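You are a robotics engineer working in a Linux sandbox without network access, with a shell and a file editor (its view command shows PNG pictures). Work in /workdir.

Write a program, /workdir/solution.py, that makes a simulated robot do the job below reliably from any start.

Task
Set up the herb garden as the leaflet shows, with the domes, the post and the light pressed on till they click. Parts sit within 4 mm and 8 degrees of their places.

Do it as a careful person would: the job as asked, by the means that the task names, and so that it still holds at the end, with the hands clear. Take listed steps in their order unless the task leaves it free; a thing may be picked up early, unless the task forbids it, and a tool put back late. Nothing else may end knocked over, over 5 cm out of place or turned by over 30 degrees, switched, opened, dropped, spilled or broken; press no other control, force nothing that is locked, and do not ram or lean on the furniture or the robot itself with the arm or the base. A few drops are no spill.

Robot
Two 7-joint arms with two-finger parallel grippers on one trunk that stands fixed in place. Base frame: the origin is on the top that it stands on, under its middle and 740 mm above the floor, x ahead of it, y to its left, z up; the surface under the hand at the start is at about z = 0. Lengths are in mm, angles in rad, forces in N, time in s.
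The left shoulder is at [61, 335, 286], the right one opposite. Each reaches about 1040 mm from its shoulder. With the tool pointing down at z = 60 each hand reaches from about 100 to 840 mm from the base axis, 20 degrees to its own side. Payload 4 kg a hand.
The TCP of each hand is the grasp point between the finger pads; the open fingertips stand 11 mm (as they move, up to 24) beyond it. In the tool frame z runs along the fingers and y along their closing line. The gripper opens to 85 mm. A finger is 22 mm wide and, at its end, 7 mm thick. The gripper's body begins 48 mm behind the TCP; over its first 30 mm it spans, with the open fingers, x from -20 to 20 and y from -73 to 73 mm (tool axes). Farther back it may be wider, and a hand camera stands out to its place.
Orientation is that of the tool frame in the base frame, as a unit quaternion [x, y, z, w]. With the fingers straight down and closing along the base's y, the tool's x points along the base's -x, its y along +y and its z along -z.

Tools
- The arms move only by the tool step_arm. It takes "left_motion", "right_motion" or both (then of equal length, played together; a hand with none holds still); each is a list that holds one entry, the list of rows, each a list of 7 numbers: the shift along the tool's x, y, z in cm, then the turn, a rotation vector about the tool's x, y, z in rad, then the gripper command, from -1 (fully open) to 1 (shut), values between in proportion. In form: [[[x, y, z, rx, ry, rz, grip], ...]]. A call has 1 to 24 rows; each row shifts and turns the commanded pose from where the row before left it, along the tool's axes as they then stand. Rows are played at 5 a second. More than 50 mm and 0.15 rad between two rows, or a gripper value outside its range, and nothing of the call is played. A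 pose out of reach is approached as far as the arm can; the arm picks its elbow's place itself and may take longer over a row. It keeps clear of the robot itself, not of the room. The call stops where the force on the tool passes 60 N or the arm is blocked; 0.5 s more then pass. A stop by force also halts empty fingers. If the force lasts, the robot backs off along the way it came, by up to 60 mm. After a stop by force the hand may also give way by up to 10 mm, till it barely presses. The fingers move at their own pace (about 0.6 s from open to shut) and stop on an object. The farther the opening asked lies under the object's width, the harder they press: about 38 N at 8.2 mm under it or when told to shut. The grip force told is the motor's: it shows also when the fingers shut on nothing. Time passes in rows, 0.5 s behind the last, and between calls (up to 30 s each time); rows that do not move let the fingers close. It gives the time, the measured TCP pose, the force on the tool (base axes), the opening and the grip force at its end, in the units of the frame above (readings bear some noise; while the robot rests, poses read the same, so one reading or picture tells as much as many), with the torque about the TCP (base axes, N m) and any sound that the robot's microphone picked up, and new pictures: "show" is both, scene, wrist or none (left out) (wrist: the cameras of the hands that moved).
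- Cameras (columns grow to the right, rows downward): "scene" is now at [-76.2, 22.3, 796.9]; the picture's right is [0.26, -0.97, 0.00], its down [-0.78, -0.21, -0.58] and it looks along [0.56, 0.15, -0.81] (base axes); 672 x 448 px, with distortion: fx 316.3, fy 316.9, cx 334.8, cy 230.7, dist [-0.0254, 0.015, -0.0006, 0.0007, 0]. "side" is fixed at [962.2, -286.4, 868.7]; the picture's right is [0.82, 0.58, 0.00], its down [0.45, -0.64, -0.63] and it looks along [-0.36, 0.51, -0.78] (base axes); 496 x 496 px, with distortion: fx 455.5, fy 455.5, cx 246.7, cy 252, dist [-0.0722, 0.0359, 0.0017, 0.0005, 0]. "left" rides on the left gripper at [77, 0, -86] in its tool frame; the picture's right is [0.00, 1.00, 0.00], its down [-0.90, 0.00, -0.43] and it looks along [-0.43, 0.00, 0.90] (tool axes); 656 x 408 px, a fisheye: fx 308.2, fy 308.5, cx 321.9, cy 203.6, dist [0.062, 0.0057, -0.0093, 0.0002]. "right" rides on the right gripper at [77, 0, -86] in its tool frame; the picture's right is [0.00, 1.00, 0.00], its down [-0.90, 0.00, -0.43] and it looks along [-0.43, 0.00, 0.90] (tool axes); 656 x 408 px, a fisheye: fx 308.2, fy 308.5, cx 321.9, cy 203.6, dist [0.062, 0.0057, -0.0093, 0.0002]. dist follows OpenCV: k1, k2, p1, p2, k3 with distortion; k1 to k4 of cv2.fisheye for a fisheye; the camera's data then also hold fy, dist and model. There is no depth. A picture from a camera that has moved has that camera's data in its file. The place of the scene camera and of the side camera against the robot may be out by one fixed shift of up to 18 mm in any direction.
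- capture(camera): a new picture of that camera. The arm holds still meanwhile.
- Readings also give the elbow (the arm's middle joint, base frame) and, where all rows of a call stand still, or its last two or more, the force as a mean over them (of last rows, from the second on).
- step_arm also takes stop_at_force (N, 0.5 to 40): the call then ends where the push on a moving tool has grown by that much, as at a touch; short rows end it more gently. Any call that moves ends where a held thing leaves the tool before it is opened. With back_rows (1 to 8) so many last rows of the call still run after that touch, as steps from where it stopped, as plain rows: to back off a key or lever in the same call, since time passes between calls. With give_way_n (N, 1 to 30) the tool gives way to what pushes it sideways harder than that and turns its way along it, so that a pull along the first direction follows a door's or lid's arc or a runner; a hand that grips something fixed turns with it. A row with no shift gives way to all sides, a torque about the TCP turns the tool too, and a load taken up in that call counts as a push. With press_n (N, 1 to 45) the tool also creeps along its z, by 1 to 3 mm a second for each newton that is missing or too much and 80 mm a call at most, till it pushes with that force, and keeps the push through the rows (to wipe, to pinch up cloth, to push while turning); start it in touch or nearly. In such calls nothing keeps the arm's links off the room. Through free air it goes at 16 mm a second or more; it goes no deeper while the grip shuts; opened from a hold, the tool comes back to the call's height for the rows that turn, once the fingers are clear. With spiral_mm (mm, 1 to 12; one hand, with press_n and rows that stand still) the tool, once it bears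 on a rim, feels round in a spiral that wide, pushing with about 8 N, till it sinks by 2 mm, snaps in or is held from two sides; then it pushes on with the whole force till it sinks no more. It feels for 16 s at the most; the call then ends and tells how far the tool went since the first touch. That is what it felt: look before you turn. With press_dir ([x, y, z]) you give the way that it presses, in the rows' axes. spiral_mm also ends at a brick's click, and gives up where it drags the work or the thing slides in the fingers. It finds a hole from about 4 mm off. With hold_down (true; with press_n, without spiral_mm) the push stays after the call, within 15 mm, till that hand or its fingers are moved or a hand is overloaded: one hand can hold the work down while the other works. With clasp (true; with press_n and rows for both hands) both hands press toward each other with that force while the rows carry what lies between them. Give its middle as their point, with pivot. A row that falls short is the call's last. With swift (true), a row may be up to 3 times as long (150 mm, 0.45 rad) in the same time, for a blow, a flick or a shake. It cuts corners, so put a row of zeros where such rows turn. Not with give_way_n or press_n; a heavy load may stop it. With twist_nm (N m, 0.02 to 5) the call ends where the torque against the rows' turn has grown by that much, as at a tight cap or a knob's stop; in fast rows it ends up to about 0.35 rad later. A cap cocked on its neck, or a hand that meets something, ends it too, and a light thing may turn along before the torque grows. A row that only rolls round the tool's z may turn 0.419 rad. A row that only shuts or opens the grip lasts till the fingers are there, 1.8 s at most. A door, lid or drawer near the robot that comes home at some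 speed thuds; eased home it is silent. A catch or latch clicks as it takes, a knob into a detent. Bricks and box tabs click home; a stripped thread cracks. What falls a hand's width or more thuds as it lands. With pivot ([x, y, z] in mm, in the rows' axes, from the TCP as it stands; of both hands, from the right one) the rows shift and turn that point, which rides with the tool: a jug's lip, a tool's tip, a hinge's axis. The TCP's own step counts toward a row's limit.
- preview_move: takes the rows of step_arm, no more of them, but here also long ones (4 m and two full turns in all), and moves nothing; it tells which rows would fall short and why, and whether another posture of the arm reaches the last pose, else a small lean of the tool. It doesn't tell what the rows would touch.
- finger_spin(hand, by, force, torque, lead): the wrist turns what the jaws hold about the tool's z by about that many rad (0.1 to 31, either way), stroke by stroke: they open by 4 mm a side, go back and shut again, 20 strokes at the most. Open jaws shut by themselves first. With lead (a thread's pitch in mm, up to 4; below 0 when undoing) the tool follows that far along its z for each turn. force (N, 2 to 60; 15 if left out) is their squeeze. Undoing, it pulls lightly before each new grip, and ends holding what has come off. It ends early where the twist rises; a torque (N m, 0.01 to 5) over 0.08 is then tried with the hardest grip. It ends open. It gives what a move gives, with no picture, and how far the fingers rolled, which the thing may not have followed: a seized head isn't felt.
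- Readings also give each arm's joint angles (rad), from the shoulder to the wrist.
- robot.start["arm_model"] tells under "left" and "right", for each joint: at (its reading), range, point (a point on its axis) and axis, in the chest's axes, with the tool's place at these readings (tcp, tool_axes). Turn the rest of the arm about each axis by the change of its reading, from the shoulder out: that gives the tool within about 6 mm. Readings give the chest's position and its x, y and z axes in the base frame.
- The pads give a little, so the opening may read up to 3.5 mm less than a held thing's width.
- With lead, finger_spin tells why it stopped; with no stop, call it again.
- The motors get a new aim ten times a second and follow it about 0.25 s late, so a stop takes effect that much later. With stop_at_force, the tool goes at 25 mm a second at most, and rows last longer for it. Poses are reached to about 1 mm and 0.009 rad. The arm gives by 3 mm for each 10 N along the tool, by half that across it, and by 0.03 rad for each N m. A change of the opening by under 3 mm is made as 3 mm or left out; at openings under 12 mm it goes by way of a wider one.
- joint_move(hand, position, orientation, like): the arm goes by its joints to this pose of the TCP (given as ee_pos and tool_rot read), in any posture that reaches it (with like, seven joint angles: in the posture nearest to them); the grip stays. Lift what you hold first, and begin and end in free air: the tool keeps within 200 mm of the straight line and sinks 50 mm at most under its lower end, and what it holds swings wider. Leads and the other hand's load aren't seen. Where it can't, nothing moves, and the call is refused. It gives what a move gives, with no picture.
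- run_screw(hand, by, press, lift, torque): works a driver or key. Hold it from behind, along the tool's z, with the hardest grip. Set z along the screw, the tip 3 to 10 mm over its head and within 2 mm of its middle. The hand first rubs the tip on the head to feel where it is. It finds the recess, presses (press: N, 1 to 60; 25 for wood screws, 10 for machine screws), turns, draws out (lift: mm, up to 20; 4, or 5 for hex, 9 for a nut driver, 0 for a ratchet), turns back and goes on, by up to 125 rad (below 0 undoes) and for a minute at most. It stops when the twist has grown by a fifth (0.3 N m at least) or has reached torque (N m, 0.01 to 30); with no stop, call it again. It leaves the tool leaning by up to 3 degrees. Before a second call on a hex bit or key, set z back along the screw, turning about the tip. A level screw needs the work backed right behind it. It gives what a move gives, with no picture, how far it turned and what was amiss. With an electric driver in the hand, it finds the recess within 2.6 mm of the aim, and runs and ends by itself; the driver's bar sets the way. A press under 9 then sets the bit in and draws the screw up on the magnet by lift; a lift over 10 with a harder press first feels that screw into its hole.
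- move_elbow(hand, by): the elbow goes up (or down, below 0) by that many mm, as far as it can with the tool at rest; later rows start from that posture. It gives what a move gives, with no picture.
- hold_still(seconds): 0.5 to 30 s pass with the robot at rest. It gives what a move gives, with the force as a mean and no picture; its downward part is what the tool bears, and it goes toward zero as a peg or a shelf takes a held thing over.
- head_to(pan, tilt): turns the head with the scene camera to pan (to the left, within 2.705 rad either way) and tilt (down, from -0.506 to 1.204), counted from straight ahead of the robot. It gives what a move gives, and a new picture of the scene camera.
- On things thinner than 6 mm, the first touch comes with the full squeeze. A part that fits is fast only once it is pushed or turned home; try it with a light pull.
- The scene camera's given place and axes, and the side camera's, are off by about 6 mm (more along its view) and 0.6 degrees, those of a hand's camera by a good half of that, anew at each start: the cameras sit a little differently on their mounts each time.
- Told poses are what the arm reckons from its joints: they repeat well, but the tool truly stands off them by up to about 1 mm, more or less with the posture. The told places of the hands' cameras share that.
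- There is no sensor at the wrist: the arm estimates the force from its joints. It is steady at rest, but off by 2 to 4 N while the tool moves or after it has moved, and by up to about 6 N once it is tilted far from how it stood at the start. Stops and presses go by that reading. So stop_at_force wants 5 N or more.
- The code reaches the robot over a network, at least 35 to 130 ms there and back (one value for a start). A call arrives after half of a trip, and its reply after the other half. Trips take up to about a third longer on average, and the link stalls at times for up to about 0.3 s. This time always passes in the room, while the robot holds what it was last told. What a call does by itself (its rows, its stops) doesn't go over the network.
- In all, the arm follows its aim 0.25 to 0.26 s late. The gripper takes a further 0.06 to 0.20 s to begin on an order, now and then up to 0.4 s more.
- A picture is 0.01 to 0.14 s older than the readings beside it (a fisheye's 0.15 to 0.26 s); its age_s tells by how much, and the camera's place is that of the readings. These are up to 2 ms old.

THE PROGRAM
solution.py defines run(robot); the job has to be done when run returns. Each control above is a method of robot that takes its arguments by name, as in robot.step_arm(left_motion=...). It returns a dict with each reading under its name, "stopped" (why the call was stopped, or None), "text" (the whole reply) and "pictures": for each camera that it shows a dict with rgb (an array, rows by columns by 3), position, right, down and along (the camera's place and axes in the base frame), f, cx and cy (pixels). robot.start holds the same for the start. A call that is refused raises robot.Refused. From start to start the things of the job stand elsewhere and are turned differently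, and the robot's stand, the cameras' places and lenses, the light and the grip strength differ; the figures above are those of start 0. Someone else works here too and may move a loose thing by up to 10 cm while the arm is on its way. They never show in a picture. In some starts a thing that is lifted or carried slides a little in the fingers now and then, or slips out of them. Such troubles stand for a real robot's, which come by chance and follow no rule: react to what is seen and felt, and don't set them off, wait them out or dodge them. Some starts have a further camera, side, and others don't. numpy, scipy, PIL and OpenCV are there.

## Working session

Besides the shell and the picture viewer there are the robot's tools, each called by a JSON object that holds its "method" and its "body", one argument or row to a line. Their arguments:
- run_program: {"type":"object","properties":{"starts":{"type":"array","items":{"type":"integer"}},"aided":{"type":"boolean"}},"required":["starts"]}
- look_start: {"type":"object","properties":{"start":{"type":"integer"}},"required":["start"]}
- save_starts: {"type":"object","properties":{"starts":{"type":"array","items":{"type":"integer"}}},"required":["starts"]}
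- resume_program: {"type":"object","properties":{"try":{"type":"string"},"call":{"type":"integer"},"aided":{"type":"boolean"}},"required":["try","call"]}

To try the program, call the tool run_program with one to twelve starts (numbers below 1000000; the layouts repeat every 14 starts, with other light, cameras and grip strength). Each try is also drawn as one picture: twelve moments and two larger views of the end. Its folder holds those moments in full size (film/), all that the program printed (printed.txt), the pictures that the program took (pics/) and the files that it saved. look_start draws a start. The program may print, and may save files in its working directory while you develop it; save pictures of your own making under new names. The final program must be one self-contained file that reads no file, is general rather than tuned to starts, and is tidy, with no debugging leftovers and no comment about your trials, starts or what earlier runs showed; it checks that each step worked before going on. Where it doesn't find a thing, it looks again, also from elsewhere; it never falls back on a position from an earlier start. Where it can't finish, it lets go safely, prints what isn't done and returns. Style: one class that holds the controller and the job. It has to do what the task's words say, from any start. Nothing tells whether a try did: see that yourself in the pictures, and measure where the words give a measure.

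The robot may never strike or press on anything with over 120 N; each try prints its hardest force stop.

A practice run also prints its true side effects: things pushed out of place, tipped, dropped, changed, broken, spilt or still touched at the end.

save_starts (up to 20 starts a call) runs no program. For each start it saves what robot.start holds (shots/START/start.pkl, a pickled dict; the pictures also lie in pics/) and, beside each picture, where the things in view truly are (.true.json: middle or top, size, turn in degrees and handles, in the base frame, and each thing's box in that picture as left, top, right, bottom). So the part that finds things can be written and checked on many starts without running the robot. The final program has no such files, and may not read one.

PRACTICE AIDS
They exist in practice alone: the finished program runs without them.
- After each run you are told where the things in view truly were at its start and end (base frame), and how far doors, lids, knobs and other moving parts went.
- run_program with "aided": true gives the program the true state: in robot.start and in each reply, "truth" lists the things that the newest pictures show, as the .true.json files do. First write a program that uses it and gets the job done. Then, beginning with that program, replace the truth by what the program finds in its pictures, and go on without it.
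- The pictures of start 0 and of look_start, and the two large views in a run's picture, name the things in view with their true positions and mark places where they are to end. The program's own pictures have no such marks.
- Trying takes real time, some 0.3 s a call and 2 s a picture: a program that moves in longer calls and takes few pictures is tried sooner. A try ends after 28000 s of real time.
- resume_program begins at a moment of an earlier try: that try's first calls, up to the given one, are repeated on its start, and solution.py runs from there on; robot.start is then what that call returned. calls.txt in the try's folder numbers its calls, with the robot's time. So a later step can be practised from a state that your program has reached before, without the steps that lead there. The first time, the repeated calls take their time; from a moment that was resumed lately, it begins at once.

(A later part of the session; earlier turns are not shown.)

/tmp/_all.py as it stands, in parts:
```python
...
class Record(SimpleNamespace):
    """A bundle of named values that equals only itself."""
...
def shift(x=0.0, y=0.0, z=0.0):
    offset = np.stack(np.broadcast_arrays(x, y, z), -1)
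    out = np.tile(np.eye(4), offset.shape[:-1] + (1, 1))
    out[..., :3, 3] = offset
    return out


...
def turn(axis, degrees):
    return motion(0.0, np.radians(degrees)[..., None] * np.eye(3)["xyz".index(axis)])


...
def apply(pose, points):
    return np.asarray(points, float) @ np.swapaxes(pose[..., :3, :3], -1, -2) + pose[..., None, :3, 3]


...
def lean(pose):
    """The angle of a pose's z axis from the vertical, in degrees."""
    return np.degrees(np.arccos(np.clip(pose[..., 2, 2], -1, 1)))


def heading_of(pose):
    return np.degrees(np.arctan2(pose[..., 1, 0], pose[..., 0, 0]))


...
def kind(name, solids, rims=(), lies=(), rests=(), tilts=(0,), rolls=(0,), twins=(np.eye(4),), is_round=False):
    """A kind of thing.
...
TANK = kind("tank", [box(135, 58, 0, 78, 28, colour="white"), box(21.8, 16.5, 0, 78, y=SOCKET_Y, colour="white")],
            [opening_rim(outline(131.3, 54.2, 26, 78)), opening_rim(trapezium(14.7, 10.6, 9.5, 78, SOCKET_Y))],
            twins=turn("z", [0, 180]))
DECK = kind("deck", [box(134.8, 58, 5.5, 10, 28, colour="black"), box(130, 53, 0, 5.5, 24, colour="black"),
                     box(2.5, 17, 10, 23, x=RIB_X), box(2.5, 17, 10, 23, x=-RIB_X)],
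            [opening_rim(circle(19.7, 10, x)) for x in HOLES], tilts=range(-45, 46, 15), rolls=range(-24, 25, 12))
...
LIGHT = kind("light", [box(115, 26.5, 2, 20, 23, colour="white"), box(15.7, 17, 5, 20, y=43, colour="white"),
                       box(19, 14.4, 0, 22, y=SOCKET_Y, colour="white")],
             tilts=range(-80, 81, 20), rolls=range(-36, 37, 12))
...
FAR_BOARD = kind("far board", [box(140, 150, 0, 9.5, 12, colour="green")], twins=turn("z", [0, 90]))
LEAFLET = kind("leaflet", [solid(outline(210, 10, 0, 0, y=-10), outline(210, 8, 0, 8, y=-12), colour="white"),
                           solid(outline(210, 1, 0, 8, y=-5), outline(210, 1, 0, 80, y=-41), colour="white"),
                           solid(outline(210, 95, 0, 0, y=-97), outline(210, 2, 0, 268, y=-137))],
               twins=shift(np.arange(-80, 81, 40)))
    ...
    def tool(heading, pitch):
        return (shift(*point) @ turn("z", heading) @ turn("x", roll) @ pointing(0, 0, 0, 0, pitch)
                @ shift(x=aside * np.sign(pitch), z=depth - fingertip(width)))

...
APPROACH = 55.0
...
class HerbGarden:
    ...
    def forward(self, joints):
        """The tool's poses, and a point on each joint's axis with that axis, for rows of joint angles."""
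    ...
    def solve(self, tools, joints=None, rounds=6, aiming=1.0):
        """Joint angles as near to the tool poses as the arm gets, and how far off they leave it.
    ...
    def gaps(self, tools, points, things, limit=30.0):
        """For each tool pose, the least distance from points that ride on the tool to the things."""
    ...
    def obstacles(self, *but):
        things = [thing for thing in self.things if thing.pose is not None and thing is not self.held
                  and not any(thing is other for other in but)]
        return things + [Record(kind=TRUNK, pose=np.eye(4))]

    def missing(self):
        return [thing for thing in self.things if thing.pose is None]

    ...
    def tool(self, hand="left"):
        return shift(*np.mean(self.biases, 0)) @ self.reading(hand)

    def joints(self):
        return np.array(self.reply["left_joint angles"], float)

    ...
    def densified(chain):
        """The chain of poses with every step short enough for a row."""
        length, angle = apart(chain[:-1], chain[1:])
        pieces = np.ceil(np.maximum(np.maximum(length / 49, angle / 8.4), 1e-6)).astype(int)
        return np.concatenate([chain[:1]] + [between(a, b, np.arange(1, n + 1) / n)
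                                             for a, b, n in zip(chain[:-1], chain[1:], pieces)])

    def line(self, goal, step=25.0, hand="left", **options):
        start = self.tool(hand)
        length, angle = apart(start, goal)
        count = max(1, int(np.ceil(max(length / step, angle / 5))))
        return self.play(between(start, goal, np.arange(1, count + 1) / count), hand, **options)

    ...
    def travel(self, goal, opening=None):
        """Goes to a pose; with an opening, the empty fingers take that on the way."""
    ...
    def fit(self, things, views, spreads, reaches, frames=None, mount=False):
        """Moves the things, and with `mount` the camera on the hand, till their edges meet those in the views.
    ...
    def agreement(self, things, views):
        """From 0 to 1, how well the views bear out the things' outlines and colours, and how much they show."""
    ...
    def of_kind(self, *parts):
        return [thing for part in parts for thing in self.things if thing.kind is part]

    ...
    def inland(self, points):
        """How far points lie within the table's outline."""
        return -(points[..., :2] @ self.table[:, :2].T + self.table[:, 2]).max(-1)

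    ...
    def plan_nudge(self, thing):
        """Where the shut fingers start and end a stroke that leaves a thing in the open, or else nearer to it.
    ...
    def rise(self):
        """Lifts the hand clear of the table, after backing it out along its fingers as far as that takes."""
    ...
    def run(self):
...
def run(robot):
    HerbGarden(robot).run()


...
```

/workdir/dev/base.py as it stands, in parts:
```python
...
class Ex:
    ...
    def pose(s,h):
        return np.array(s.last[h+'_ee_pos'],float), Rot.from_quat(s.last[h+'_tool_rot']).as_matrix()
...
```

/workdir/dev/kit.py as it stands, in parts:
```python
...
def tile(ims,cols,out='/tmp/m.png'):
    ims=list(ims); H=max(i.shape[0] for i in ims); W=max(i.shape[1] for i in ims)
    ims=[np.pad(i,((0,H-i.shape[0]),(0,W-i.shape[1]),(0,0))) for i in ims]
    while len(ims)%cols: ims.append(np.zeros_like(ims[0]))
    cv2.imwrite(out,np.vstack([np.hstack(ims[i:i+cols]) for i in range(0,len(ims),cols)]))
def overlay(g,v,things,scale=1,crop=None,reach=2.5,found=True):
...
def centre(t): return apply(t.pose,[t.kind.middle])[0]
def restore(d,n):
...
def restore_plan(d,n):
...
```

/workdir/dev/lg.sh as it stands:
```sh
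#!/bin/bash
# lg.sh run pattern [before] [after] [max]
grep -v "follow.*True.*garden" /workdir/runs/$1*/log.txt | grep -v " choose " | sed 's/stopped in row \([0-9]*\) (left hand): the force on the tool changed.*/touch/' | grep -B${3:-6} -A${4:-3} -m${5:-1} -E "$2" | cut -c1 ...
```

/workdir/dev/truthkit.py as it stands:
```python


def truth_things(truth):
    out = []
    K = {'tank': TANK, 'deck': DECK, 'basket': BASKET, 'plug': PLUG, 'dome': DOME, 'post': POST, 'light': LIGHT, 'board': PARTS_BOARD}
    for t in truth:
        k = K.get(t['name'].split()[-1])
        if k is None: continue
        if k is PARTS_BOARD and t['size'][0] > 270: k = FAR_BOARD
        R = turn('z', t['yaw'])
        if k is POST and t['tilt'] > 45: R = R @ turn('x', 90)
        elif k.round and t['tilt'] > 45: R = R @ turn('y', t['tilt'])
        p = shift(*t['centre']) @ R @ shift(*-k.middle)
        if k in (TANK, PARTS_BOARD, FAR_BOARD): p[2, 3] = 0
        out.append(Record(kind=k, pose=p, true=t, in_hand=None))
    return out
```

```bash
cd /workdir; python dev/t29.py 032 033 034; W=190 dev/lg.sh 034_start88 "held thing left" 4 52 1 | grep -v "follow.*False"
```

```text
deck 22 mean [ 0.  -0.1 84.   0.  72. ] sd [0.6 0.5 0.  0.  0. ] xy worst [1.1 1.3 1.4 1.5 1.6] tilt max 0.0 z 84.0 84.0
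post 22 mean [ -0.2  -0.7 150.    0.   50. ] sd [0.5 0.4 0.  0.  0. ] xy worst [1.2 1.3 1.4 1.4 1.5] tilt max 0.0 z 150.0 150.0
light 22 mean [ -0.1   0.1 241.9   1.9 228.9] sd [0.5 0.5 0.3 0.5 0.7] xy worst [0.8 0.9 1.  1.  1.1] tilt max 3.0 z 241.0 242.0
basket 66 mean [ 0.1 -0.4 69.   0.  43. ] sd [1.2 0.9 0.  0.  0. ] xy worst [2.4 2.4 2.6 2.7 3. ] tilt max 0.0 z 69.0 69.0
plug 66 mean [ 0.2 -0.2 74.   0.  46. ] sd [1.3 1.1 0.  0.  0. ] xy worst [2.7 2.8 3.  3.2 3.6] tilt max 0.0 z 74.0 74.0
dome 66 mean [  0.1  -0.4 101.    0.   86. ] sd [1.2 0.9 0.  0.  0. ] xy worst [2.4 2.4 2.6 2.7 3. ] tilt max 0.0 z 101.0 101.0
 190.4   follow v27 True agree 0.79->0.79/56 moved [-0.1 -0.  -0.1] 0.5 basket at [459.5 191.1  20.7] tilt 74.3 yaw 106.8 | err [0.5 1.6 0.7] true tilt 74 yaw -75
 196.3   in hand v28 agree 0.73/46 w 48.7 [-0.  -0.  -0.1] [-0.1  0.   0.2] basket at [459.2 191.3  64.8] tilt 74.1 yaw 106.6 | err [ 1.2  0.8 -0.2] true tilt 74 yaw -74
 196.3 INSERT basket 1 lean 70 head 108
 196.3        heard: thud []
 199.0      {} off [-155.4 -107.   129.2] F [-1.8 -1.8 -0.7] w 43.7 stopped in row 6 (left hand): the held thing left the tool; the commanded pose is now the  
Setback: stopped in row 6 (left hand): the held thing left the tool; the commanded pose is now the measured one
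 224.8 find_missing 4 views up to v32 True ['basket at [454.6  25.3  20.1] tilt 72.8 yaw -95.1 | err [ 0.6 -0.1  0.1] true tilt 74 yaw 86']
 224.8 FETCH basket at [401.7 105.1  36. ] tilt 0.0 yaw -157.1 | err [-0.3  0.6 -0. ] true tilt 0 yaw 171 grip at [-0.  -0.  67.1] lean 0 head -37 w 43.5
 258.5   follow v33 True agree 0.82->0.82/59 moved [ 0.2 -0.2  0. ] 0.0 basket at [401.9 104.9  36. ] tilt 0.0 yaw -157.1 | err [-0.1  0.4  0. ] true tilt 0 yaw 171
 261.6   follow v34 True agree 0.81->0.81/70 moved [-0.2  0.   0. ] 0.0 basket at [401.7 104.9  36.1] tilt 0.0 yaw -157.1 | err [-0.3  0.4  0.1] true tilt 0 yaw 171
 267.4   in hand v35 agree 0.75/50 w 42.4 [ 0.   0.2 -0.4] [-0.7  0.6  0. ] basket at [402.  103.8  81.3] tilt 0.8 yaw -157.2 | err [0.9 0.4 0.3] true tilt 0 yaw 171
 267.4 INSERT basket 3 lean 1 head -73
 271.7   in hand v36 agree 0.72/49 w 42.0 [-0.6  0.  -1. ] [ 0.1  0.3 -0. ] basket at [573.8 133.8 129.9] tilt 0.4 yaw 167.2 | err [-0.2  0.4 -0.1] true tilt 1 yaw 133
 278.3      {'stop_at_force': 7} off [0.1 1.2 0.1] F [ 0.  -1.1  6.5] w 42.0  
 283.2   follow v38 True agree 0.73->0.82/61 moved [-0.1  0.2  0.7] 0.8 basket at [573.4 133.7  69.6] tilt 0.9 yaw 167.0 | err [0.4 0.3 0.6] true tilt 0 yaw 133
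 283.2 FETCH basket at [454.6  25.3  20.1] tilt 72.8 yaw -95.1 | err [ 0.6 -0.1  0.1] true tilt 74 yaw 86 grip at [-5.9 10.3 52.8] lean 29 head -175 w 49.0
 293.4   follow v39 True agree 0.67->0.73/67 moved [0.9 1.3 0. ] 0.1 basket at [455.5  26.6  20.1] tilt 72.9 yaw -95.0 | err [1.5 1.1 0.1] true tilt 74 yaw 86
 296.6   follow v40 True agree 0.74->0.74/73 moved [0.1 0.4 0. ] 0.2 basket at [455.6  26.9  20.1] tilt 72.9 yaw -94.7 | err [1.6 1.4 0.1] true tilt 74 yaw 86
 303.4   in hand v41 agree 0.63/57 w 48.7 [ 0.2 -0.   0.3] [ 0.  -0.4 -0.1] basket at [455.3  27.3  64.8] tilt 73.4 yaw -94.3 | err [1.3 1.8 0.8] true tilt 74 yaw 87
 303.4 INSERT basket 1 lean 70 head -88
 317.5   in hand v42 agree 0.75/56 w 48.1 [-2.2  0.1 -1.1] [-0.4  0.3 -0.1] basket at [612.3 302.5 128. ] tilt 0.2 yaw -28.0 | err [0.3 5.1 0. ] true tilt 16 yaw 167
 322.4      {'stop_at_force': 7} off [-0.3  0.2 35.9] F [-0.9 -1.5  0.5] w 48.1 touch
Setback: the basket doesn't go in
 344.6   follow v45 True agree 0.82->0.84/644 moved [-0.5 -0.1 -0. ] 0.1 tank at [577.4 220.4  39. ] tilt 0.0 yaw 76.9 | err [ 0.4 -0.1 -0. ] true tilt 0 yaw 77
 344.6 garden tank 0.78/196 deck 0.89/319 basket 0.78/129
 344.6 INSERT basket 1 lean 70 head -88
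 350.3   in hand v46 agree 0.79/55 w 48.1 [-0.3  0.1 -0.9] [-0.3  1.5 -0.2] basket at [612.2 300.4 129.4] tilt 1.8 yaw -28.4 | err [ 0.1  6.  -0.6] true tilt 17 yaw 167
 352.9      {'stop_at_force': 7} off [-0.4  1.2 36. ] F [-2.2 -0.8  1.3] w 48.1 touch
Setback: the basket doesn't go in
 375.0   follow v49 True agree 0.83->0.84/645 moved [-0.2  0.1 -0. ] 0.0 tank at [577.2 220.5  39. ] tilt 0.0 yaw 76.9 | err [ 0.2  0.1 -0. ] true tilt 0 yaw 77
 375.0 garden tank 0.78/196 deck 0.89/319 basket 0.78/130
 375.0 SETDOWN [714.5  30.9   0. ] -39
 386.1   in hand v50 agree 0.69/54 w 48.1 [-0.2  0.  -0.1] [-0.2  0.7 -0.1] basket at [713.5  29.5  70.6] tilt 0.7 yaw -39.7 | err [ 1.5  6.  -0.4] true tilt 15 yaw 156
 390.1      {'stop_at_force': 5} [717.1  40.4  56.6] F [ 0.4 -1.9  0.3] w 48.1 touch
Setback: the basket didn't stay
 422.8 find_missing 4 views up to v55 True ['basket at [714.1  19.5  26. ] tilt 0.0 yaw 125.2 | err [ 0.1  1.1 -0. ] true tilt 0 yaw 149']
 422.8 FETCH basket at [235.  128.3  36. ] tilt 0.0 yaw -140.9 | err [-0.   0.9 -0. ] true tilt 0 yaw 26 grip at [-0.   3.2 66.8] lean 10 head -51 w 43.5
 460.0   follow v56 True agree 0.79->0.78/64 moved [ 0.2 -0.2  0. ] 0.0 basket at [235.2 128.1  36. ] tilt 0.0 yaw -140.9 | err [ 0.2  0.7 -0. ] true tilt 0 yaw 26
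 463.1   follow v57 True agree 0.77->0.78/73 moved [-0.1  0.2  0. ] 0.0 basket at [235.1 128.3  36.1] tilt 0.0 yaw -140.9 | err [0.1 0.9 0. ] true tilt 0 yaw 26
 469.8   in hand v58 agree 0.72/55 w 42.0 [ 0.2  0.1 -0.5] [-1.   0.2  0.1] basket at [234.9 128.1  80.8] tilt 1.0 yaw -140.7 | err [-0.1  0.6  0.8] true tilt 1 yaw 27
 469.8 INSERT basket 1 lean 10 head 47
 475.9   in hand v59 agree 0.71/55 w 42.0 [-0.3  0.  -0.5] [ 0.  0. -0.] basket at [612.7 300.4 129.2] tilt 0.3 yaw -43.0 | err [0.7 0.9 0.2] true tilt 0 yaw 124
 479.9      {'stop_at_force': 7} off [ 1.4 -1.7  1. ] F [-0.6  0.   6.4] w 42.0  
 485.3   follow v61 True agree 0.75->0.81/57 moved [ 0.6 -0.6  0.6] 0.3 basket at [613.1 299.4  69.7] tilt 0.3 yaw -43.0 | err [0.1 1.  0.7] true tilt 0 yaw 124
 485.3 FETCH basket at [714.1  19.5  26. ] tilt 0.0 yaw 125.2 | err [ 0.1  1.1 -0. ] true tilt 0 yaw 149 grip at [ 2.8  1.6 66.8] lean 10 head -25 w 43.5
 490.3   follow v62 True agree 0.73->0.73/62 moved [ 0.1 -0.2  0. ] 0.0 basket at [714.2  19.3  26. ] tilt 0.0 yaw 125.2 | err [0.2 0.9 0. ] true tilt 0 yaw 149
 493.5   follow v63 True agree 0.74->0.74/65 moved [-0.  -0.2  0. ] 0.0 basket at [714.2  19.1  26. ] tilt 0.0 yaw 125.2 | err [0.1 0.7 0. ] true tilt 0 yaw 149
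 500.0   in hand v64 agree 0.73/45 w 42.8 [-0.9  0.2  0.5] [-1.3 -0.6 -0.1] basket at [712.4  18.7  69.1] tilt 1.4 yaw 125.3 | err [-0.6  1.2 -0.9] true tilt 1 yaw 150
 500.0 INSERT basket 2 lean 11 head -58
 504.2   in hand v65 agree 0.76/45 w 42.4 [-0.9  0.  -0.3] [ 0.  -1.7  0. ] basket at [592.2 218.5 129.2] tilt 1.6 yaw 91.7 | err [-0.9  2.1 -0.8] true tilt 5 yaw 124
 508.3      {'stop_at_force': 7} off [ 0.3 -0.6 -0.1] F [-0.4 -1.1  6.1] w 42.0  
```

```bash
cd /workdir; W=190 dev/lg.sh 034_start88 "plug doesn't go in" 7 16 1 | grep -v "follow.*False"; cat dev/t28.py
```

```text
 513.7 FETCH plug at [201.  346.2  38. ] tilt 0.0 yaw 97.8 | err [-0.1  0.7 -0. ] true tilt 0 yaw -169 grip at [ -0.  -11.4  62.6] lean 40 head 8 w 29.0
 519.2   follow v68 True agree 0.89->0.90/34 moved [-0.4 -0.2  0.1] 0.0 plug at [200.6 346.   38.1] tilt 0.0 yaw 97.8 | err [-0.4  0.5  0. ] true tilt 0 yaw -169
 522.2   follow v69 True agree 0.86->0.86/36 moved [-0.1  0.2  0.1] 0.0 plug at [200.5 346.2  38.2] tilt 0.0 yaw 97.8 | err [-0.5  0.7  0.1] true tilt 0 yaw -169
 527.8   in hand v70 agree 0.89/28 w 28.8 [-0.6  0.  -0.1] [-0.3 -0.2  0.1] plug at [200.3 346.6  83.6] tilt 0.2 yaw 98.0 | err [-0.8  1.1  0.6] true tilt 0 yaw -169
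 527.8 INSERT plug 5 lean 40 head -88
 533.3   in hand v71 agree 0.76/27 w 28.3 [-3.4  0.1  1.8] [-0.2 11.5 -0.7] plug at [592.3 212.8 142.5] tilt 11.8 yaw 2.4 | err [ 0.3 -2.7  3.5] true tilt 1 yaw 92
 539.6      {'stop_at_force': 7} off [ 0.8  0.2 40.2] F [-0.1  0.1  1. ] w 28.3 touch
Setback: the plug doesn't go in
 558.4   follow v74 True agree 0.81->0.83/609 moved [ 0.5 -0.2 -0. ] 0.1 tank at [577.7 220.4  39. ] tilt 0.0 yaw 76.8 | err [ 0.7 -0.1 -0. ] true tilt 0 yaw 77
 558.4 garden tank 0.73/128 deck 0.94/213 basket 0.77/104 basket 0.77/58 basket 0.77/106
 558.4 INSERT plug 5 lean 51 head 106
 563.5   in hand v75 agree 0.86/27 w 28.3 [-0.8  0.1 -0.2] [-0.5 -0.3  0.1] plug at [592.9 215.8 144.7] tilt 0.5 yaw -162.9 | err [-0.1  4.4  3.7] true tilt 14 yaw -73
 567.1      {'stop_at_force': 7} off [-0.2 -0.  41.3] F [-1.3 -1.6  0.5] w 28.3 touch
Setback: the plug doesn't go in
 586.0   follow v78 True agree 0.83->0.83/696 moved [-0.1 -0.1  0. ] 0.1 tank at [577.6 220.3  39. ] tilt 0.0 yaw 76.8 | err [ 0.5 -0.2 -0. ] true tilt 0 yaw 77
 586.0 garden tank 0.72/188 deck 0.95/244 basket 0.76/95 basket 0.80/65 basket 0.77/104
 586.0 SETDOWN [456.8 172.4   0. ] -46
 598.1   in hand v79 agree 0.84/27 w 28.3 [ 0.5 -0.   0.2] [ 0.4  0.6 -0.3] plug at [456.6 172.3  72.7] tilt 0.7 yaw -46.0 | err [-2.4 -2.1  2.6] true tilt 14 yaw 43
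 601.1      {'stop_at_force': 5} [444.9 161.1  63.8] F [-1.3 -0.9  1.6] w 28.3 touch
Setback: the plug didn't stay
exec(open('/workdir/dev/kit.py').read())
import re
# refit in-hand views of a kind; compare with the truth
for d in sorted(sum([glob.glob('runs/%s_*'%a) for a in sys.argv[2:]],[])):
    L=open(d+'/log.txt').read().splitlines() if os.path.exists(d+'/log.txt') else []
    for l in L:
        m=re.search(r'in hand v(\d+) agree (\S+).* (\w+) at .*tilt (\S+) yaw (\S+) \| err (\[.*?\]) true tilt (\d+) yaw (\S+)',l)
        if m and m[3]==sys.argv[1]:
            g,v,r=restore(d,int(m[1])); t0=time.time(); a=g.fit_in_hand(v)
            dy=(yaw(g.held.pose)-float(m[8])+90)%180-90; dt=lean(g.held.pose)-int(m[7])
            if a<0.6 or abs(dy)>2 or abs(dt)>2 or 'all' in sys.argv: print(d[5:],m[1],'was',m[2],'now %.2f/%.0f'%(a,g.agreement([g.held],[v])[1]),'dtilt %.1f dyaw %.1f true tilt %s'%(dt,dy,m[7]),'%.1fs'%(time.time()-t0))
```

```bash
cd /workdir; cat > /tmp/a.py <<'EOF'
exec(open('/workdir/dev/kit.py').read())
ims=[]
for d,n in (('runs/034_start88',42),('runs/034_start88',46)):
    g,v,r=restore(d,n); t=g.held; h=t.in_hand; u=min([u for u in r['truth'] if 'basket' in u['name']],key=lambda u:np.linalg.norm(centre(t)-u['centre']))
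    ims.append(overlay(g,v,[],420,[t]))
    for sw in (0,15,-15):
        t.pose=v.tool@turn('y',sw)@h
        g.fit([t],[v],[(3, 0.4, 3, 1.5, 5, 1.5)],(5,3,2,1.5),[v.tool])
        print(sw,'%.2f/%.0f'%g.agreement([t],[v]),lean(t.pose),centre(t)-u['centre'],u['tilt'])
        ims.append(overlay(g,v,[t],420,[t]))
tile(ims,4)
EOF
python /tmp/a.py
```

```text
0 0.79/54 2.643262206816383 [0.13 5.93 0.94] 16
15 0.51/49 14.348791919167528 [ 0.78 -1.37  4.44] 16
-15 0.63/60 8.75656114607014 [ 0.32  9.9  -0.51] 16
0 0.79/54 2.8690747196927506 [0.19 6.61 0.11] 17
15 0.81/52 12.907836984225117 [ 0.3   3.32 -0.47] 17
-15 0.60/63 12.824664980308796 [ 0.18 11.46 -4.65] 17
```

View /tmp/m.png

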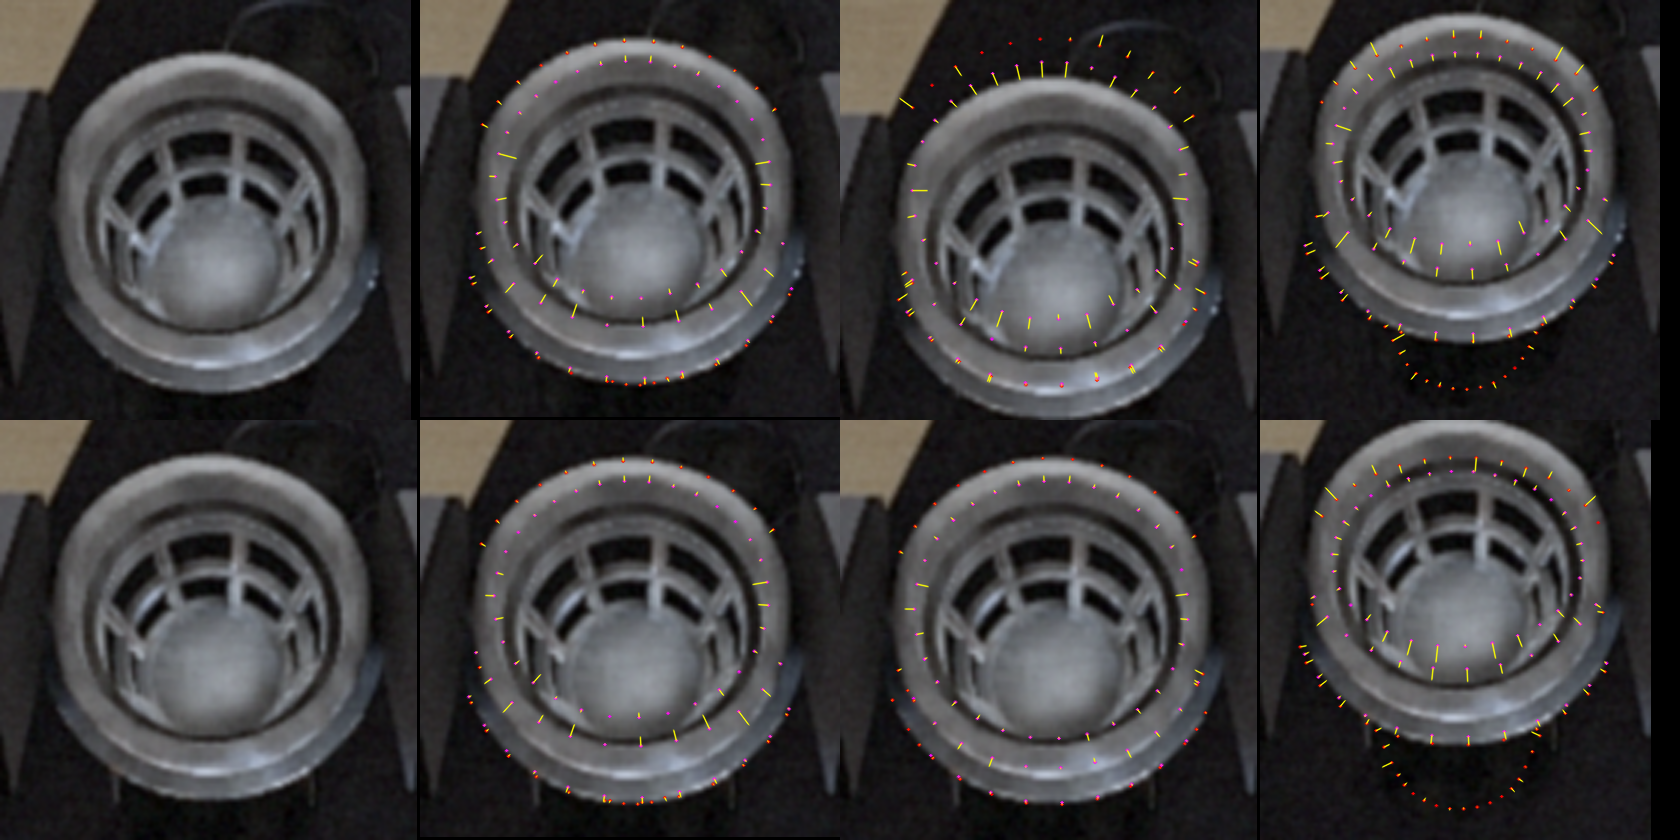

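```bash
cd /workdir; W=170 dev/lg.sh 034_start93 "dome doesn't go in" 9 12 1 | grep -v "follow.*False"; echo; W=170 dev/lg.sh 034_start94 "no clear way" 3 5 1; echo;  W=170 dev/lg.sh 034_start91 "held thing left" 3 14 1 | grep -v "follow.*False"
```

```text
 436.9   follow v71 True agree 0.84->0.87/37 moved [-0.6  1.1  0. ] 0.0 dome at [219.1 196.   23.9] tilt 0.0 yaw 160.0 | err [-1.1  0.5 -1.1] true tilt 0 yaw -180
 440.0   follow v72 True agree 0.83->0.84/40 moved [-0.3 -0.3 -0. ] 0.0 dome at [218.9 195.8  23.9] tilt 0.0 yaw 160.0 | err [-1.3  0.3 -1.1] true tilt 0 yaw -180
 447.2   in hand v73 agree 0.76/32 w 46.1 [-0.4  0.2 -0.1] [-0.3 -0.8 -0.1] dome at [218.4 196.1  68.3] tilt 0.9 yaw 160.3 | err [-1.8  1.6 -0.7] true tilt 1 yaw -179
 447.2 INSERT dome 8 lean 29 head -100
 451.5   in hand v74 agree 0.69/32 w 46.1 [ 0.3  0.1 -0.2] [-0.2  0.2 -0. ] dome at [556.6 215.1 138.4] tilt 0.5 yaw 95.2 | err [ 0.4  1.6 -0.6] true tilt 1 yaw 116
 457.5      {'stop_at_force': 7} off [ 0.4 -0.2  8.2] F [-1.8 -1.3  1.4] w 48.6 touch
 459.6      {'press_n': 10} off [ 0.8 -0.4  7.8] F [-4.  -1.1  9.1] w 48.6  
 472.5      {'press_n': 12, 'spiral_mm': 4} off [-1.2 -2.5  4.4] F [-1.6 -2.6  1.9] w 48.6 stopped in row 2 (left hand): it sank and bears again, or is held from two side
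 473.8      {'press_n': 3} off [-1.2 -2.5  4.4] F [-1.9 -2.2  3.2] w 48.6  
Setback: the dome doesn't go in
 493.5   follow v77 True agree 0.77->0.76/770 moved [-0.1  0.9 -0. ] 0.1 tank at [569.1 224.9  39. ] tilt 0.0 yaw -55.1 | err [-1.1  1.4 -0. ] true tilt 0 yaw -55
 493.5 garden tank 0.67/187 deck 0.93/233 basket 0.77/35 plug 0.77/26 dome 0.70/57 basket 0.65/42 plug 0.00/0 basket 0.75/112 plug 0.00/0 dome 0.57/78
 493.5 INSERT dome 8 lean 29 head 80
 498.5   in hand v78 agree 0.74/36 w 48.6 [ 5.2  0.  -0.9] [ -0.1 -15.1   0.1] dome at [556.7 218.2 140.3] tilt 15.1 yaw -84.5 | err [ 0.5 -2.3 -0.7] true tilt 16 yaw -65
 503.7      {'stop_at_force': 7} off [ 1.5 -0.8  0.9] F [-2.  -1.4  1.5] w 48.6 touch
 503.7        heard: snap ['dome', 'dome', 'dome']
 505.5      {'press_n': 22} off [ 1.4 -0.8 -0.9] F [-7.3 -0.7 22.4] w 48.6  
 506.8      {'press_n': 3} off [ 1.2 -0.8 -0.8] F [-0.2 -2.9  2.8] w 48.6  
 510.6   follow v79 True agree 0.83->0.86/41 moved [0.  1.2 0.7] 0.3 dome at [557.1 216.  100.6] tilt 0.3 yaw -85.2 | err [ 0.9 -0.5 -0.4] true tilt 0 yaw -66
 510.6 FETCH post at [162.3 194.6  24.3] tilt 89.7 yaw 0.6 | err [0.1 0.1 0.3] true tilt 90 yaw 0 grip at [  0.   14.2 145.2] lean 20 head -90 w 24
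 520.4   follow v80 True agree 0.64->0.64/82 moved [ 0.2 -1.5  0.2] 0.2 post at [162.4 193.1  24.3] tilt 89.9 yaw 0.5 | err [ 0.1 -1.4  0.3] true tilt 90 yaw 0
 523.5   follow v81 True agree 0.68->0.67/82 moved [-0.   0.   0.2] 0.1 post at [162.2 193.1  24.3] tilt 90.0 yaw 0.5 | err [ 0.  -1.4  0.3] true tilt 90 yaw 0

 497.5      {'stop_at_force': 5} [425.   60.6 123.3] F [ 3.1 -0.9  0.1] w 21.8 touch
 502.3   follow v82 True agree 0.65->0.69/96 moved [-0.3  0.6 -0. ] 1.7 post at [434.9  74.5  99.5] tilt 0.1 yaw 146.8 | err [ 0.   0.1 -0.5] true tilt 0 yaw 147
 502.3 FETCH post at [434.9  74.5  99.5] tilt 0.1 yaw 146.8 | err [ 0.   0.1 -0.5] true tilt 0 yaw 147 grip at [ -0.   -0.  199.1] lean 0 head -33 w 14.0
Setback: no clear way for the arm
 507.0 FETCH post at [434.9  74.5  99.5] tilt 0.1 yaw 146.8 | err [ 0.   0.1 -0.5] true tilt 0 yaw 147 grip at [ -3.8  -0.  198.4] lean 20 head -33 w 14.0
 513.4   follow v83 True agree 0.84->0.87/58 moved [-0.5 -0.3  0. ] 0.5 post at [434.4  74.2  99.5] tilt 0.1 yaw 146.3 | err [-0.5 -0.2 -0.5] true tilt 0 yaw 147
 516.9   follow v84 True agree 0.87->0.88/66 moved [-0.2  0.4 -0. ] 0.4 post at [434.2  74.5  99.5] tilt 0.1 yaw 146.7 | err [-0.7  0.1 -0.5] true tilt 0 yaw 147
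 522.7   in hand v85 agree 0.90/53 w 13.3 [-0.3  0.1  0.1] [ 0.2 -0.3  0.2] post at [434.3  75.  145. ] tilt 0.4 yaw 146.6 | err [-0.6  0.6 -0. ] true tilt 0 yaw 147
 522.7 INSERT post 10 lean 20 head -90

 142.3 FETCH light at [1011.6  204.4   21.9] tilt 7.4 yaw 132.6 | err [ 1.   0.2 -1.2] true tilt 7 yaw 132 grip at [88.1 -0.  22.1] lean 56 head -27 w 54.0
 152.0   follow v21 True agree 0.61->0.71/112 moved [1.2 0.1 0.2] 0.1 light at [1012.8  204.5   22. ] tilt 7.4 yaw 132.5 | err [ 2.2  0.3 -1. ] true tilt 7 yaw 132
 155.2   follow v22 True agree 0.72->0.78/120 moved [ 1.4 -1.5  0.3] 0.1 light at [1014.2  202.9   22.2] tilt 7.3 yaw 132.5 | err [ 3.6 -1.3 -0.8] true tilt 7 yaw 132
 162.5      {} [975.7 284.6  79.4] F [-1.1 -1.2  0. ] w 0.0 stopped in row 4 (left hand): the held thing left the tool; the commanded pose is now the  
Setback: stopped in row 4 (left hand): the held thing left the tool; the commanded pose is now the measured one
 195.0 find_missing 4 views up to v26 True ['light at [1023.2  206.6   20.1] tilt 5.8 yaw 144.3 | err [ 0.6  0.4 -0.9] true tilt 6 yaw 144']
 195.0 FETCH light at [1023.2  206.6   20.1] tilt 5.8 yaw 144.3 | err [ 0.6  0.4 -0.9] true tilt 6 yaw 144 grip at [59.1 -0.  23.2] lean 51 head -19 w 54.0
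 231.9   follow v27 True agree 0.69->0.82/120 moved [ 2.2 -1.1  0.3] 0.3 light at [1025.5  205.4   20.3] tilt 5.7 yaw 144.5 | err [ 2.9 -0.8 -0.7] true tilt 6 yaw 144
 235.1   follow v28 True agree 0.85->0.86/117 moved [ 0.1 -0.1  0.3] 0.2 light at [1025.5  205.3   20.5] tilt 5.6 yaw 144.4 | err [ 2.9 -0.9 -0.5] true tilt 6 yaw 144
 241.9   in hand v29 agree 0.83/87 w 52.1 [1.1 0.1 0.9] [-0.1  1.3 -0.6] light at [1036.4  208.8   62.8] tilt 5.2 yaw 156.7 | err [0.8 0.6 0.7] true tilt 5 yaw 157
 241.9 SETDOWN [838.2 241.1  10. ] 116
 249.0   in hand v30 agree 0.89/88 w 52.1 [-0.1  0.   0.5] [0.1 0.2 0.2] light at [811.  227.3  65.5] tilt 0.5 yaw 116.1 | err [1.4 0.1 1.5] true tilt 1 yaw 116
 254.2      {'stop_at_force': 5} [812.3 295.7  35. ] F [-1.7  0.9  2.7] w 52.1 touch
 258.8   follow v31 True agree 0.84->0.82/119 moved [-0.4  0.7  0.2] 0.2 light at [810.  228.3  21.2] tilt 0.0 yaw 115.7 | err [1.4 1.2 0.2] true tilt 0 yaw 116
 258.8 FETCH basket at [392.5 223.7  36. ] tilt 0.0 yaw 81.0 | err [-0.1  1.5 -0. ] true tilt 0 yaw 141 grip at [ 0.  -0.  67.1] lean 0 head -24 w 43.5
 267.4   follow v32 True agree 0.78->0.82/61 moved [ 0.6 -0.5  0.1] 0.0 basket at [393.1 223.2  36.1] tilt 0.0 yaw 81.0 | err [0.5 1.1 0. ] true tilt 0 yaw 141
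 270.6   follow v33 True agree 0.78->0.78/70 moved [-0.  -0.2  0. ] 0.0 basket at [393.1 223.1  36.1] tilt 0.0 yaw 81.0 | err [0.5 0.9 0.1] true tilt 0 yaw 141
```

```bash
cd /workdir; cat dev/t23.py; ls runs/034_start87/plan*
```

```text
exec(open('/workdir/dev/kit.py').read())
# coverage: a loose part lying anywhere near the others
from collections import Counter
np.set_printoptions(precision=0)
rng=np.random.default_rng(int(sys.argv[1])); C=Counter(); t00=time.time()
runs=[d for d in sorted(glob.glob('runs/02[78]_start*')) if len(glob.glob(d+'/plan*'))>12]
while time.time()-t00<float(sys.argv[2]):
    d=runs[rng.integers(len(runs))]; ps=sorted(glob.glob(d+'/plan*.pkl')); n=int(ps[rng.integers(len(ps))][-7:-4])
    g=restore_plan(d,n); part=g.due()
    if part is None or not part.round: continue
    t=[t for t in g.of_kind(part) if not t.seated][0]; others=g.obstacles(t)
    for _ in range(2000):
        rest=part.rests[[1,1,1,0,2][rng.integers(5)]]
        P=shift(rng.uniform(130,560),rng.uniform(0,400),0)@turn('z',rng.uniform(0,360))@rest
        pts=apply(P,part.skin); h=g.bare_height(pts[pts[:,2]<3])
        if np.isnan(h).any() or h.min()!=h.max(): continue
        P=shift(z=h[0])@P
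        if g.gaps(shift(z=1.5)@P[None],part.skin,others)[0]<0: continue
        if g.gaps(shift(z=12)@P[None],part.skin,others)[0]<10: break
    t.pose=P; t0=time.time()
    try: p=g.plan(t); r='direct' if p.spot is None else 'regrip'
    except Setback as e:
        g.crowded=t; r=str(e)[:8]+'>'
        c=g.plan_clearing(t)
        if c: r+='clear '+c[0].kind.name
        else:
            try: g.plan_nudge(t); r+='nudge'
            except Setback: r+='FAIL'
        print(d[-7:],n,part.name,apply(P,[part.middle])[0],'tilt %.0f head %.0f'%(lean(P),heading_of(P)),r,'%.0fs'%(time.time()-t0),flush=True)
    C[part.name,r]+=1
print(sorted(C.items()))
runs/034_start87/plan012.pkl
runs/034_start87/plan021.pkl
runs/034_start87/plan026.pkl
runs/034_start87/plan036.pkl
runs/034_start87/plan042.pkl
runs/034_start87/plan048.pkl
runs/034_start87/plan054.pkl
runs/034_start87/plan060.pkl
runs/034_start87/plan066.pkl
runs/034_start87/plan071.pkl
runs/034_start87/plan076.pkl
runs/034_start87/plan081.pkl
runs/034_start87/plan087.pkl
runs/034_start87/plan092.pkl
```

```bash
cd /workdir; cat > /tmp/a.py <<'EOF'
exec(open('/workdir/dev/kit.py').read())
np.set_printoptions(precision=0)
for d in sorted(glob.glob('runs/03[23]_*')):
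    g=restore_plan(d,12)
    print(d[-2:],*['%s %s %4.0f|'%(t.kind.name[:5],t.pose[:3,3],heading_of(t.pose)) for t in g.of_kind(TANK,FAR_BOARD,DECK,LIGHT,LEAFLET)], 'far edge %.0f'%max(x for x in range(900,1400,5) if g.inland(np.array([x,200.,0]))>0), 'left %.0f'%max(y for y in range(200,600,5) if g.inland(np.array([600.,y,0]))>0))
EOF
python /tmp/a.py
```

```text
73 tank [573. 215.   0.]    2| far b [879. 168.  -0.]  180| deck [807. 169.  10.]  -90| light [1031.  132.    9.]    8| leafl [587. -14.   0.]   -3| far edge 1180 left 400
74 tank [592. 217.   0.]   77| far b [902. 170.  -0.]  178| deck [829. 184.  10.]  -93| light [952. 169.  10.]  -92| leafl [523.   2.   0.]   -2| far edge 1180 left 400
75 tank [536. 205.   0.]  -88| far b [804. 189.  -0.]   -4| deck [733. 194.  10.]  -94| light [854. 187.  10.]  -94| leafl [607.  -8.   0.]   -6| far edge 1180 left 400
76 tank [570. 161.   0.]  -80| far b [878. 182.  -0.]  176| deck [791. 199.  10.] -104| light [960. 134.  10.]  -74| leafl [574.  -9.   0.]   -1| far edge 1180 left 400
77 tank [607. 219.   0.]   99| far b [882. 202.  -0.] -168| deck [812. 188.  10.]  -78| light [1034.  225.    7.]  133| leafl [519.  -8.   0.]   -2| far edge 1180 left 400
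78 tank [541. 174.   0.]  -83| far b [892. 216.   0.]   -1| deck [820. 216.  10.]  -91| light [1018.  251.   10.] -165| leafl [582.   4.   0.]    2| far edge 1180 left 395
79 tank [557. 216.   0.]  -55| far b [873. 229.  -0.]  178| deck [801. 231.  10.]  -92| light [982. 246.  10.]  -99| leafl [493.   5.   0.]   -5| far edge 1180 left 400
80 tank [543. 233.   0.]   90| far b [824. 197.  -0.]   14| deck [754. 180.  10.]  -76| light [927. 248.  10.]  -26| leafl [640. -12.   0.]    2| far edge 1180 left 400
81 tank [623. 170.   0.]   87| far b [862. 194.  -0.]    4| deck [800. 183.  10.]  -94| light [1003.  155.   10.]  -28| leafl [613.  -1.   0.]    4| far edge 1180 left 400
82 tank [575. 190.   0.] -180| far b [879. 211.  -0.]  175| deck [808. 217.  10.]  -95| light [1018.  243.   10.] -168| leafl [596.   1.   0.]    2| far edge 1180 left 405
83 tank [600. 165.   0.]   75| far b [928. 199.  -0.]    1| deck [857. 198.  10.]   91| light [978. 200.  10.]  -89| leafl [599.  -8.   0.]    1| far edge 1180 left 405
84 tank [535. 226.   0.]  -86| far b [815. 197.  -0.]  180| deck [743. 198.  10.]  -90| light [959. 169.   9.]    4| leafl [606. -11.   0.]   -8| far edge 1180 left 400
85 tank [578. 212.   0.]  103| far b [868. 209.  -0.]  169| deck [807. 264.  10.]   85| light [1001.  171.   10.]   82| leafl [501. -11.   0.]    7| far edge 1180 left 400
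86 tank [610. 235.   0.]   61| far b [896. 208.  -0.]  178| deck [824. 211.  10.]  -92| light [1028.  176.   10.]  100| leafl [558. -11.   0.]  -11| far edge 1180 left 395
```

```bash
cd /workdir; cat > dev/t31.py <<'EOF'
exec(open('/workdir/dev/kit.py').read())
# the whole job's planning and routing on made-up layouts, with perfect sight
import io,contextlib
np.set_printoptions(precision=0)
class Mock(HerbGarden):
    def setpose(self,T,j):
        self.reply=dict(self.reply); self.reply['left_ee_pos']=T[:3,3]-self.biases[0]; self.reply['left_tool_rot']=Rotation.from_matrix(T[:3,:3]).as_quat(); self.reply['left_joint angles']=j
    def wait(self,s): pass
    def play(self,poses,hand='left',**o):
        for T in self.densified(np.concatenate([[self.tool()],poses]))[1:]:
            j,m=self.solve(T[None],self.joints(),5)
            if m[0]>6: self.setpose(self.forward(j)[0][0],j[0]); self.log.append('short')
            else: self.setpose(T,j[0])
        w=self.opening
        if self.grip and self.opening==self.grip.shut and self.grip.shut!=self.grip.wide and self.gripping: w=self.grip.width
        self.reply['left_gripper_width']=w
    gripping=False
    def fetch(self,t,grip):
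        self.log.append(t.kind.name[0].upper()+('' if grip.fits else '~')); self.gripping=True; super().fetch(t,grip)
    def look(self):
        if self.held: self.held.pose=self.tool()@self.held.in_hand
        return Record(clear=np.ones(1))
    def look_from(self,tools):
        if len(tools)<3: self.log.append('few views')
        for T in tools:
            try: self.travel(T)
            except Setback as e: self.log.append('look:'+str(e)[:9]); self.rise()
        return []
    def check(self,*a,**k): return np.eye(4)
    def follow(self,*a,**k): return True
    def fit(self,*a,**k): pass
    def agreement(self,*a): return 1,100
    def check_key(self,*a): pass
    def fit_in_hand(self,v): return 1
    def push_home(self,t,h,e): t.clicked=bool(t.kind.button)
    def search(self,views=()):
        for t in self.missing(): t.pose=t.last
    def nudge(self,t):
        self.log.append('nudge'); s,e=self.plan_nudge(t); self.travel(s@shift(z=-APPROACH),0.0); self.line(s); self.line(e); t.pose=shift(*(e-s)[:3,3])@t.pose; self.rise()
    def recover(self):
        self.log.append('!'+str(sys.exc_info()[1])[:30]); super().recover()
seed=int(sys.argv[1]); t00=time.time(); runs=sorted(glob.glob('runs/03[23]_*'))
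while time.time()-t00<float(sys.argv[2]):
    rng=np.random.default_rng(seed); U=rng.uniform
    g=restore_plan(runs[rng.integers(len(runs))],12); g.__class__=Mock; g.log=[]
    def free(t,P,gap=8):
        t.pose=None; ok=g.gaps(shift(z=12)@P[None],t.kind.skin,g.obstacles())[0]>gap and g.gaps(P[None],t.kind.skin,[o for o in g.obstacles() if o.kind is not FAR_BOARD])[0]>gap; t.pose=P; return ok and g.inland(apply(P,t.kind.corners)).min()>-10
    fb,deck,light,tank=g.of_kind(FAR_BOARD,DECK,LIGHT,TANK)
    while True:
        B=shift(U(800,935),U(165,235))@turn('z',U(-14,14)); fb.pose=B; deck.pose=light.pose=None
        if not free(tank,shift(U(520,615),U(155,250))@turn('z',90*rng.integers(4)+U(-35,35))@shift(y=-16)): continue
        if g.gaps(B[None],FAR_BOARD.skin,[tank])[0]<5: continue
        if not free(deck,B@shift(-72,U(-20,50)*(U()<.3),10)@turn('z',90+U(-8,8)),3): continue
        if free(light,B@shift(U(80,155),U(-70,70),10)@turn('z',U(0,360))@shift(y=-30.7)) and centre(light)[0]<float(sys.argv[3]): break
    t0=time.time(); info='tank %s %4.0f light %s %4.0f'%(centre(tank)[:2],heading_of(tank.pose),centre(light)[:2],heading_of(light.pose))
    out=io.StringIO()
    with contextlib.redirect_stdout(out): g.run()
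    print(seed,info,out.getvalue().splitlines()[-1][:16],'%.0fs'%(time.time()-t0),' '.join(k for k,_ in __import__('itertools').groupby(g.log))[:230],flush=True); seed+=1
EOF
(python dev/t31.py 0 420 1060 > /tmp/o1) & (python dev/t31.py 100 420 1060 > /tmp/o2); wait; cat /tmp/o1 /tmp/o2
```

```text
0 tank [598. 155.]   57 light [1022.  201.]  164 The herb garden  50s D L~ B P D P~ P L
1 tank [592. 206.]  -70 light [953. 138.]   81 The herb garden  34s D L B P D P~ P LTraceback (most recent call last):
  File "/tmp/_all.py", line 1990, in attempt
    return step()
  File "/tmp/_all.py", line 1949, in advance
    self.take_next()
    ~~~~~~~~~~~~~~^^
  File "/tmp/_all.py", line 1904, in take_next
    self.fetch(thing, plan.grip)
    ~~~~~~~~~~^^^^^^^^^^^^^^^^^^
  File "/workdir/dev/t31.py", line 19, in fetch
    self.log.append(t.kind.name[0].upper()+('' if grip.fits else '~')); self.gripping=True; super().fetch(t,grip)
                                                                                            ~~~~~~~~~~~~~^^^^^^^^
  File "/tmp/_all.py", line 1643, in fetch
    self.travel(thing.pose @ grip.tool @ shift(z=-APPROACH), grip.wide)
    ~~~~~~~~~~~^^^^^^^^^^^^^^^^^^^^^^^^^^^^^^^^^^^^^^^^^^^^^^^^^^^^^^^^
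  File "/tmp/_all.py", line 794, in travel
    self.expect_free(self.play(self.route(goal, joints[0])))
                               ~~~~~~~~~~^^^^^^^^^^^^^^^^^
  File "/tmp/_all.py", line 774, in route
    raise Setback("no clear way for the arm")
Setback: no clear way for the arm

During handling of the above exception, another exception occurred:

Traceback (most recent call last):
  File "/workdir/dev/t31.py", line 57, in <module>
    with contextlib.redirect_stdout(out): g.run()
                                          ~~~~~^^
  File "/tmp/_all.py", line 2000, in run
    while tries < 25 and self.attempt(self.advance):
                         ~~~~~~~~~~~~^^^^^^^^^^^^^^
  File "/tmp/_all.py", line 1994, in attempt
    except (Setback, self.robot.Refused, ValueError) as setback:
                     ^^^^^^^^^^^^^^^^^^
AttributeError: 'Record' object has no attribute 'Refused'
Traceback (most recent call last):
  File "/tmp/_all.py", line 1990, in attempt
    return step()
  File "/tmp/_all.py", line 1945, in advance
    self.deliver()
    ~~~~~~~~~~~~^^
  File "/tmp/_all.py", line 1920, in deliver
    return self.insert(free[number], index)
           ~~~~~~~~~~~^^^^^^^^^^^^^^^^^^^^^
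  File "/tmp/_all.py", line 1765, in insert
    self.travel(shift(z=part.lead) @ pose @ inverse(thing.in_hand))
    ~~~~~~~~~~~^^^^^^^^^^^^^^^^^^^^^^^^^^^^^^^^^^^^^^^^^^^^^^^^^^^^
  File "/tmp/_all.py", line 793, in travel
    raise Setback("a pose is out of reach")
Setback: a pose is out of reach

During handling of the above exception, another exception occurred:

Traceback (most recent call last):
  File "/workdir/dev/t31.py", line 57, in <module>
    with contextlib.redirect_stdout(out): g.run()
                                          ~~~~~^^
  File "/tmp/_all.py", line 2000, in run
    while tries < 25 and self.attempt(self.advance):
                         ~~~~~~~~~~~~^^^^^^^^^^^^^^
  File "/tmp/_all.py", line 1994, in attempt
    except (Setback, self.robot.Refused, ValueError) as setback:
                     ^^^^^^^^^^^^^^^^^^
AttributeError: 'Record' object has no attribute 'Refused'
```

```bash
cd /workdir; sed -i 's/g.__class__=Mock; g.log=\[\]/g.__class__=Mock; g.log=[]; g.robot.Refused=KeyboardInterrupt/' dev/t31.py; (timeout 560 python dev/t31.py 2 450 1060 > /tmp/o1 2>&1) & (timeout 560 python dev/t31.py 100 450 1060 > /tmp/o2 2>&1); wait; cat /tmp/o1 /tmp/o2
```

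```text
2 tank [577. 224.]   68 light [950. 150.]  144 The herb garden  56s D L~ B P !a pose is out of reach P D P~ P L
3 tank [557. 204.]   96 light [953. 219.]   95 The herb garden  34s D B P D P~ P L
4 tank [578. 191.]  -69 light [1013.  200.]  143 The herb garden  54s D L~ B P D P~ P L
5 tank [525. 191.]  -96 light [1033.  151.]  151 The herb garden  61s D L~ B P D P~ P L
6 tank [567. 227.]  -28 light [1003.  130.]  142 The herb garden  48s D L~ B P D P~ P !no clear way for the arm P !no clear way for the arm P L
7 tank [549. 238.]  145 light [1019.  175.]   84 The herb garden  44s D L~ B P D P~ P L
8 tank [603. 192.]   86 light [1035.  167.]   75 The herb garden  47s D L~ B P D P~ P L
9 tank [588. 242.]  -65 light [962. 163.]   10 The herb garden  51s D L~ B P D P~ P !no clear way for the arm P !no clear way for the arm P !no clear way for the arm P !no clear way for the arm P !no clear way for the arm P !no clear way for the arm P !no clear way for the arm P L short
10 tank [569. 168.]  -77 light [964. 176.] -163 The herb garden  51s D L~ B P D P~ P L
11 tank [565. 241.]  -76 light [958. 162.] -116 The herb garden  56s D L~ B B~ B P D P~ P L
100 tank [612. 212.]  -70 light [1024.  122.] -146 The herb garden  59s D L~ B P D P~ P !no clear way for the arm P !no clear way for the arm P !no clear way for the arm P !no clear way for the arm P L short
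101 tank [554. 217.]   79 light [1022.  248.]  -69 The herb garden  54s D L~ B P D P~ P L
102 tank [530. 188.]  -87 light [969. 235.] -106 The herb garden  57s D L~ B P D P~ P L
103 tank [555. 175.]   83 light [903. 197.]  128 The herb garden  41s D B P D P~ P L
104 tank [556. 227.]  -74 light [978. 170.]  -98 The herb garden  55s D L~ B P D P~ P L
105 tank [552. 218.]  -19 light [989. 268.]  -49 The herb garden  49s D L~ B nudge B P D P~ P short L short
106 tank [604. 179.]  -62 light [987. 213.]  -37 The herb garden  50s D L~ B P D P~ P !no clear way for the arm P L
107 tank [578. 168.] -104 light [1018.  203.] -112 The herb garden  48s D B P D P~ P nudge L~ L
108 tank [526. 206.]   96 light [900. 248.]  157 The herb garden  48s D L~ B P D P~ P L
```

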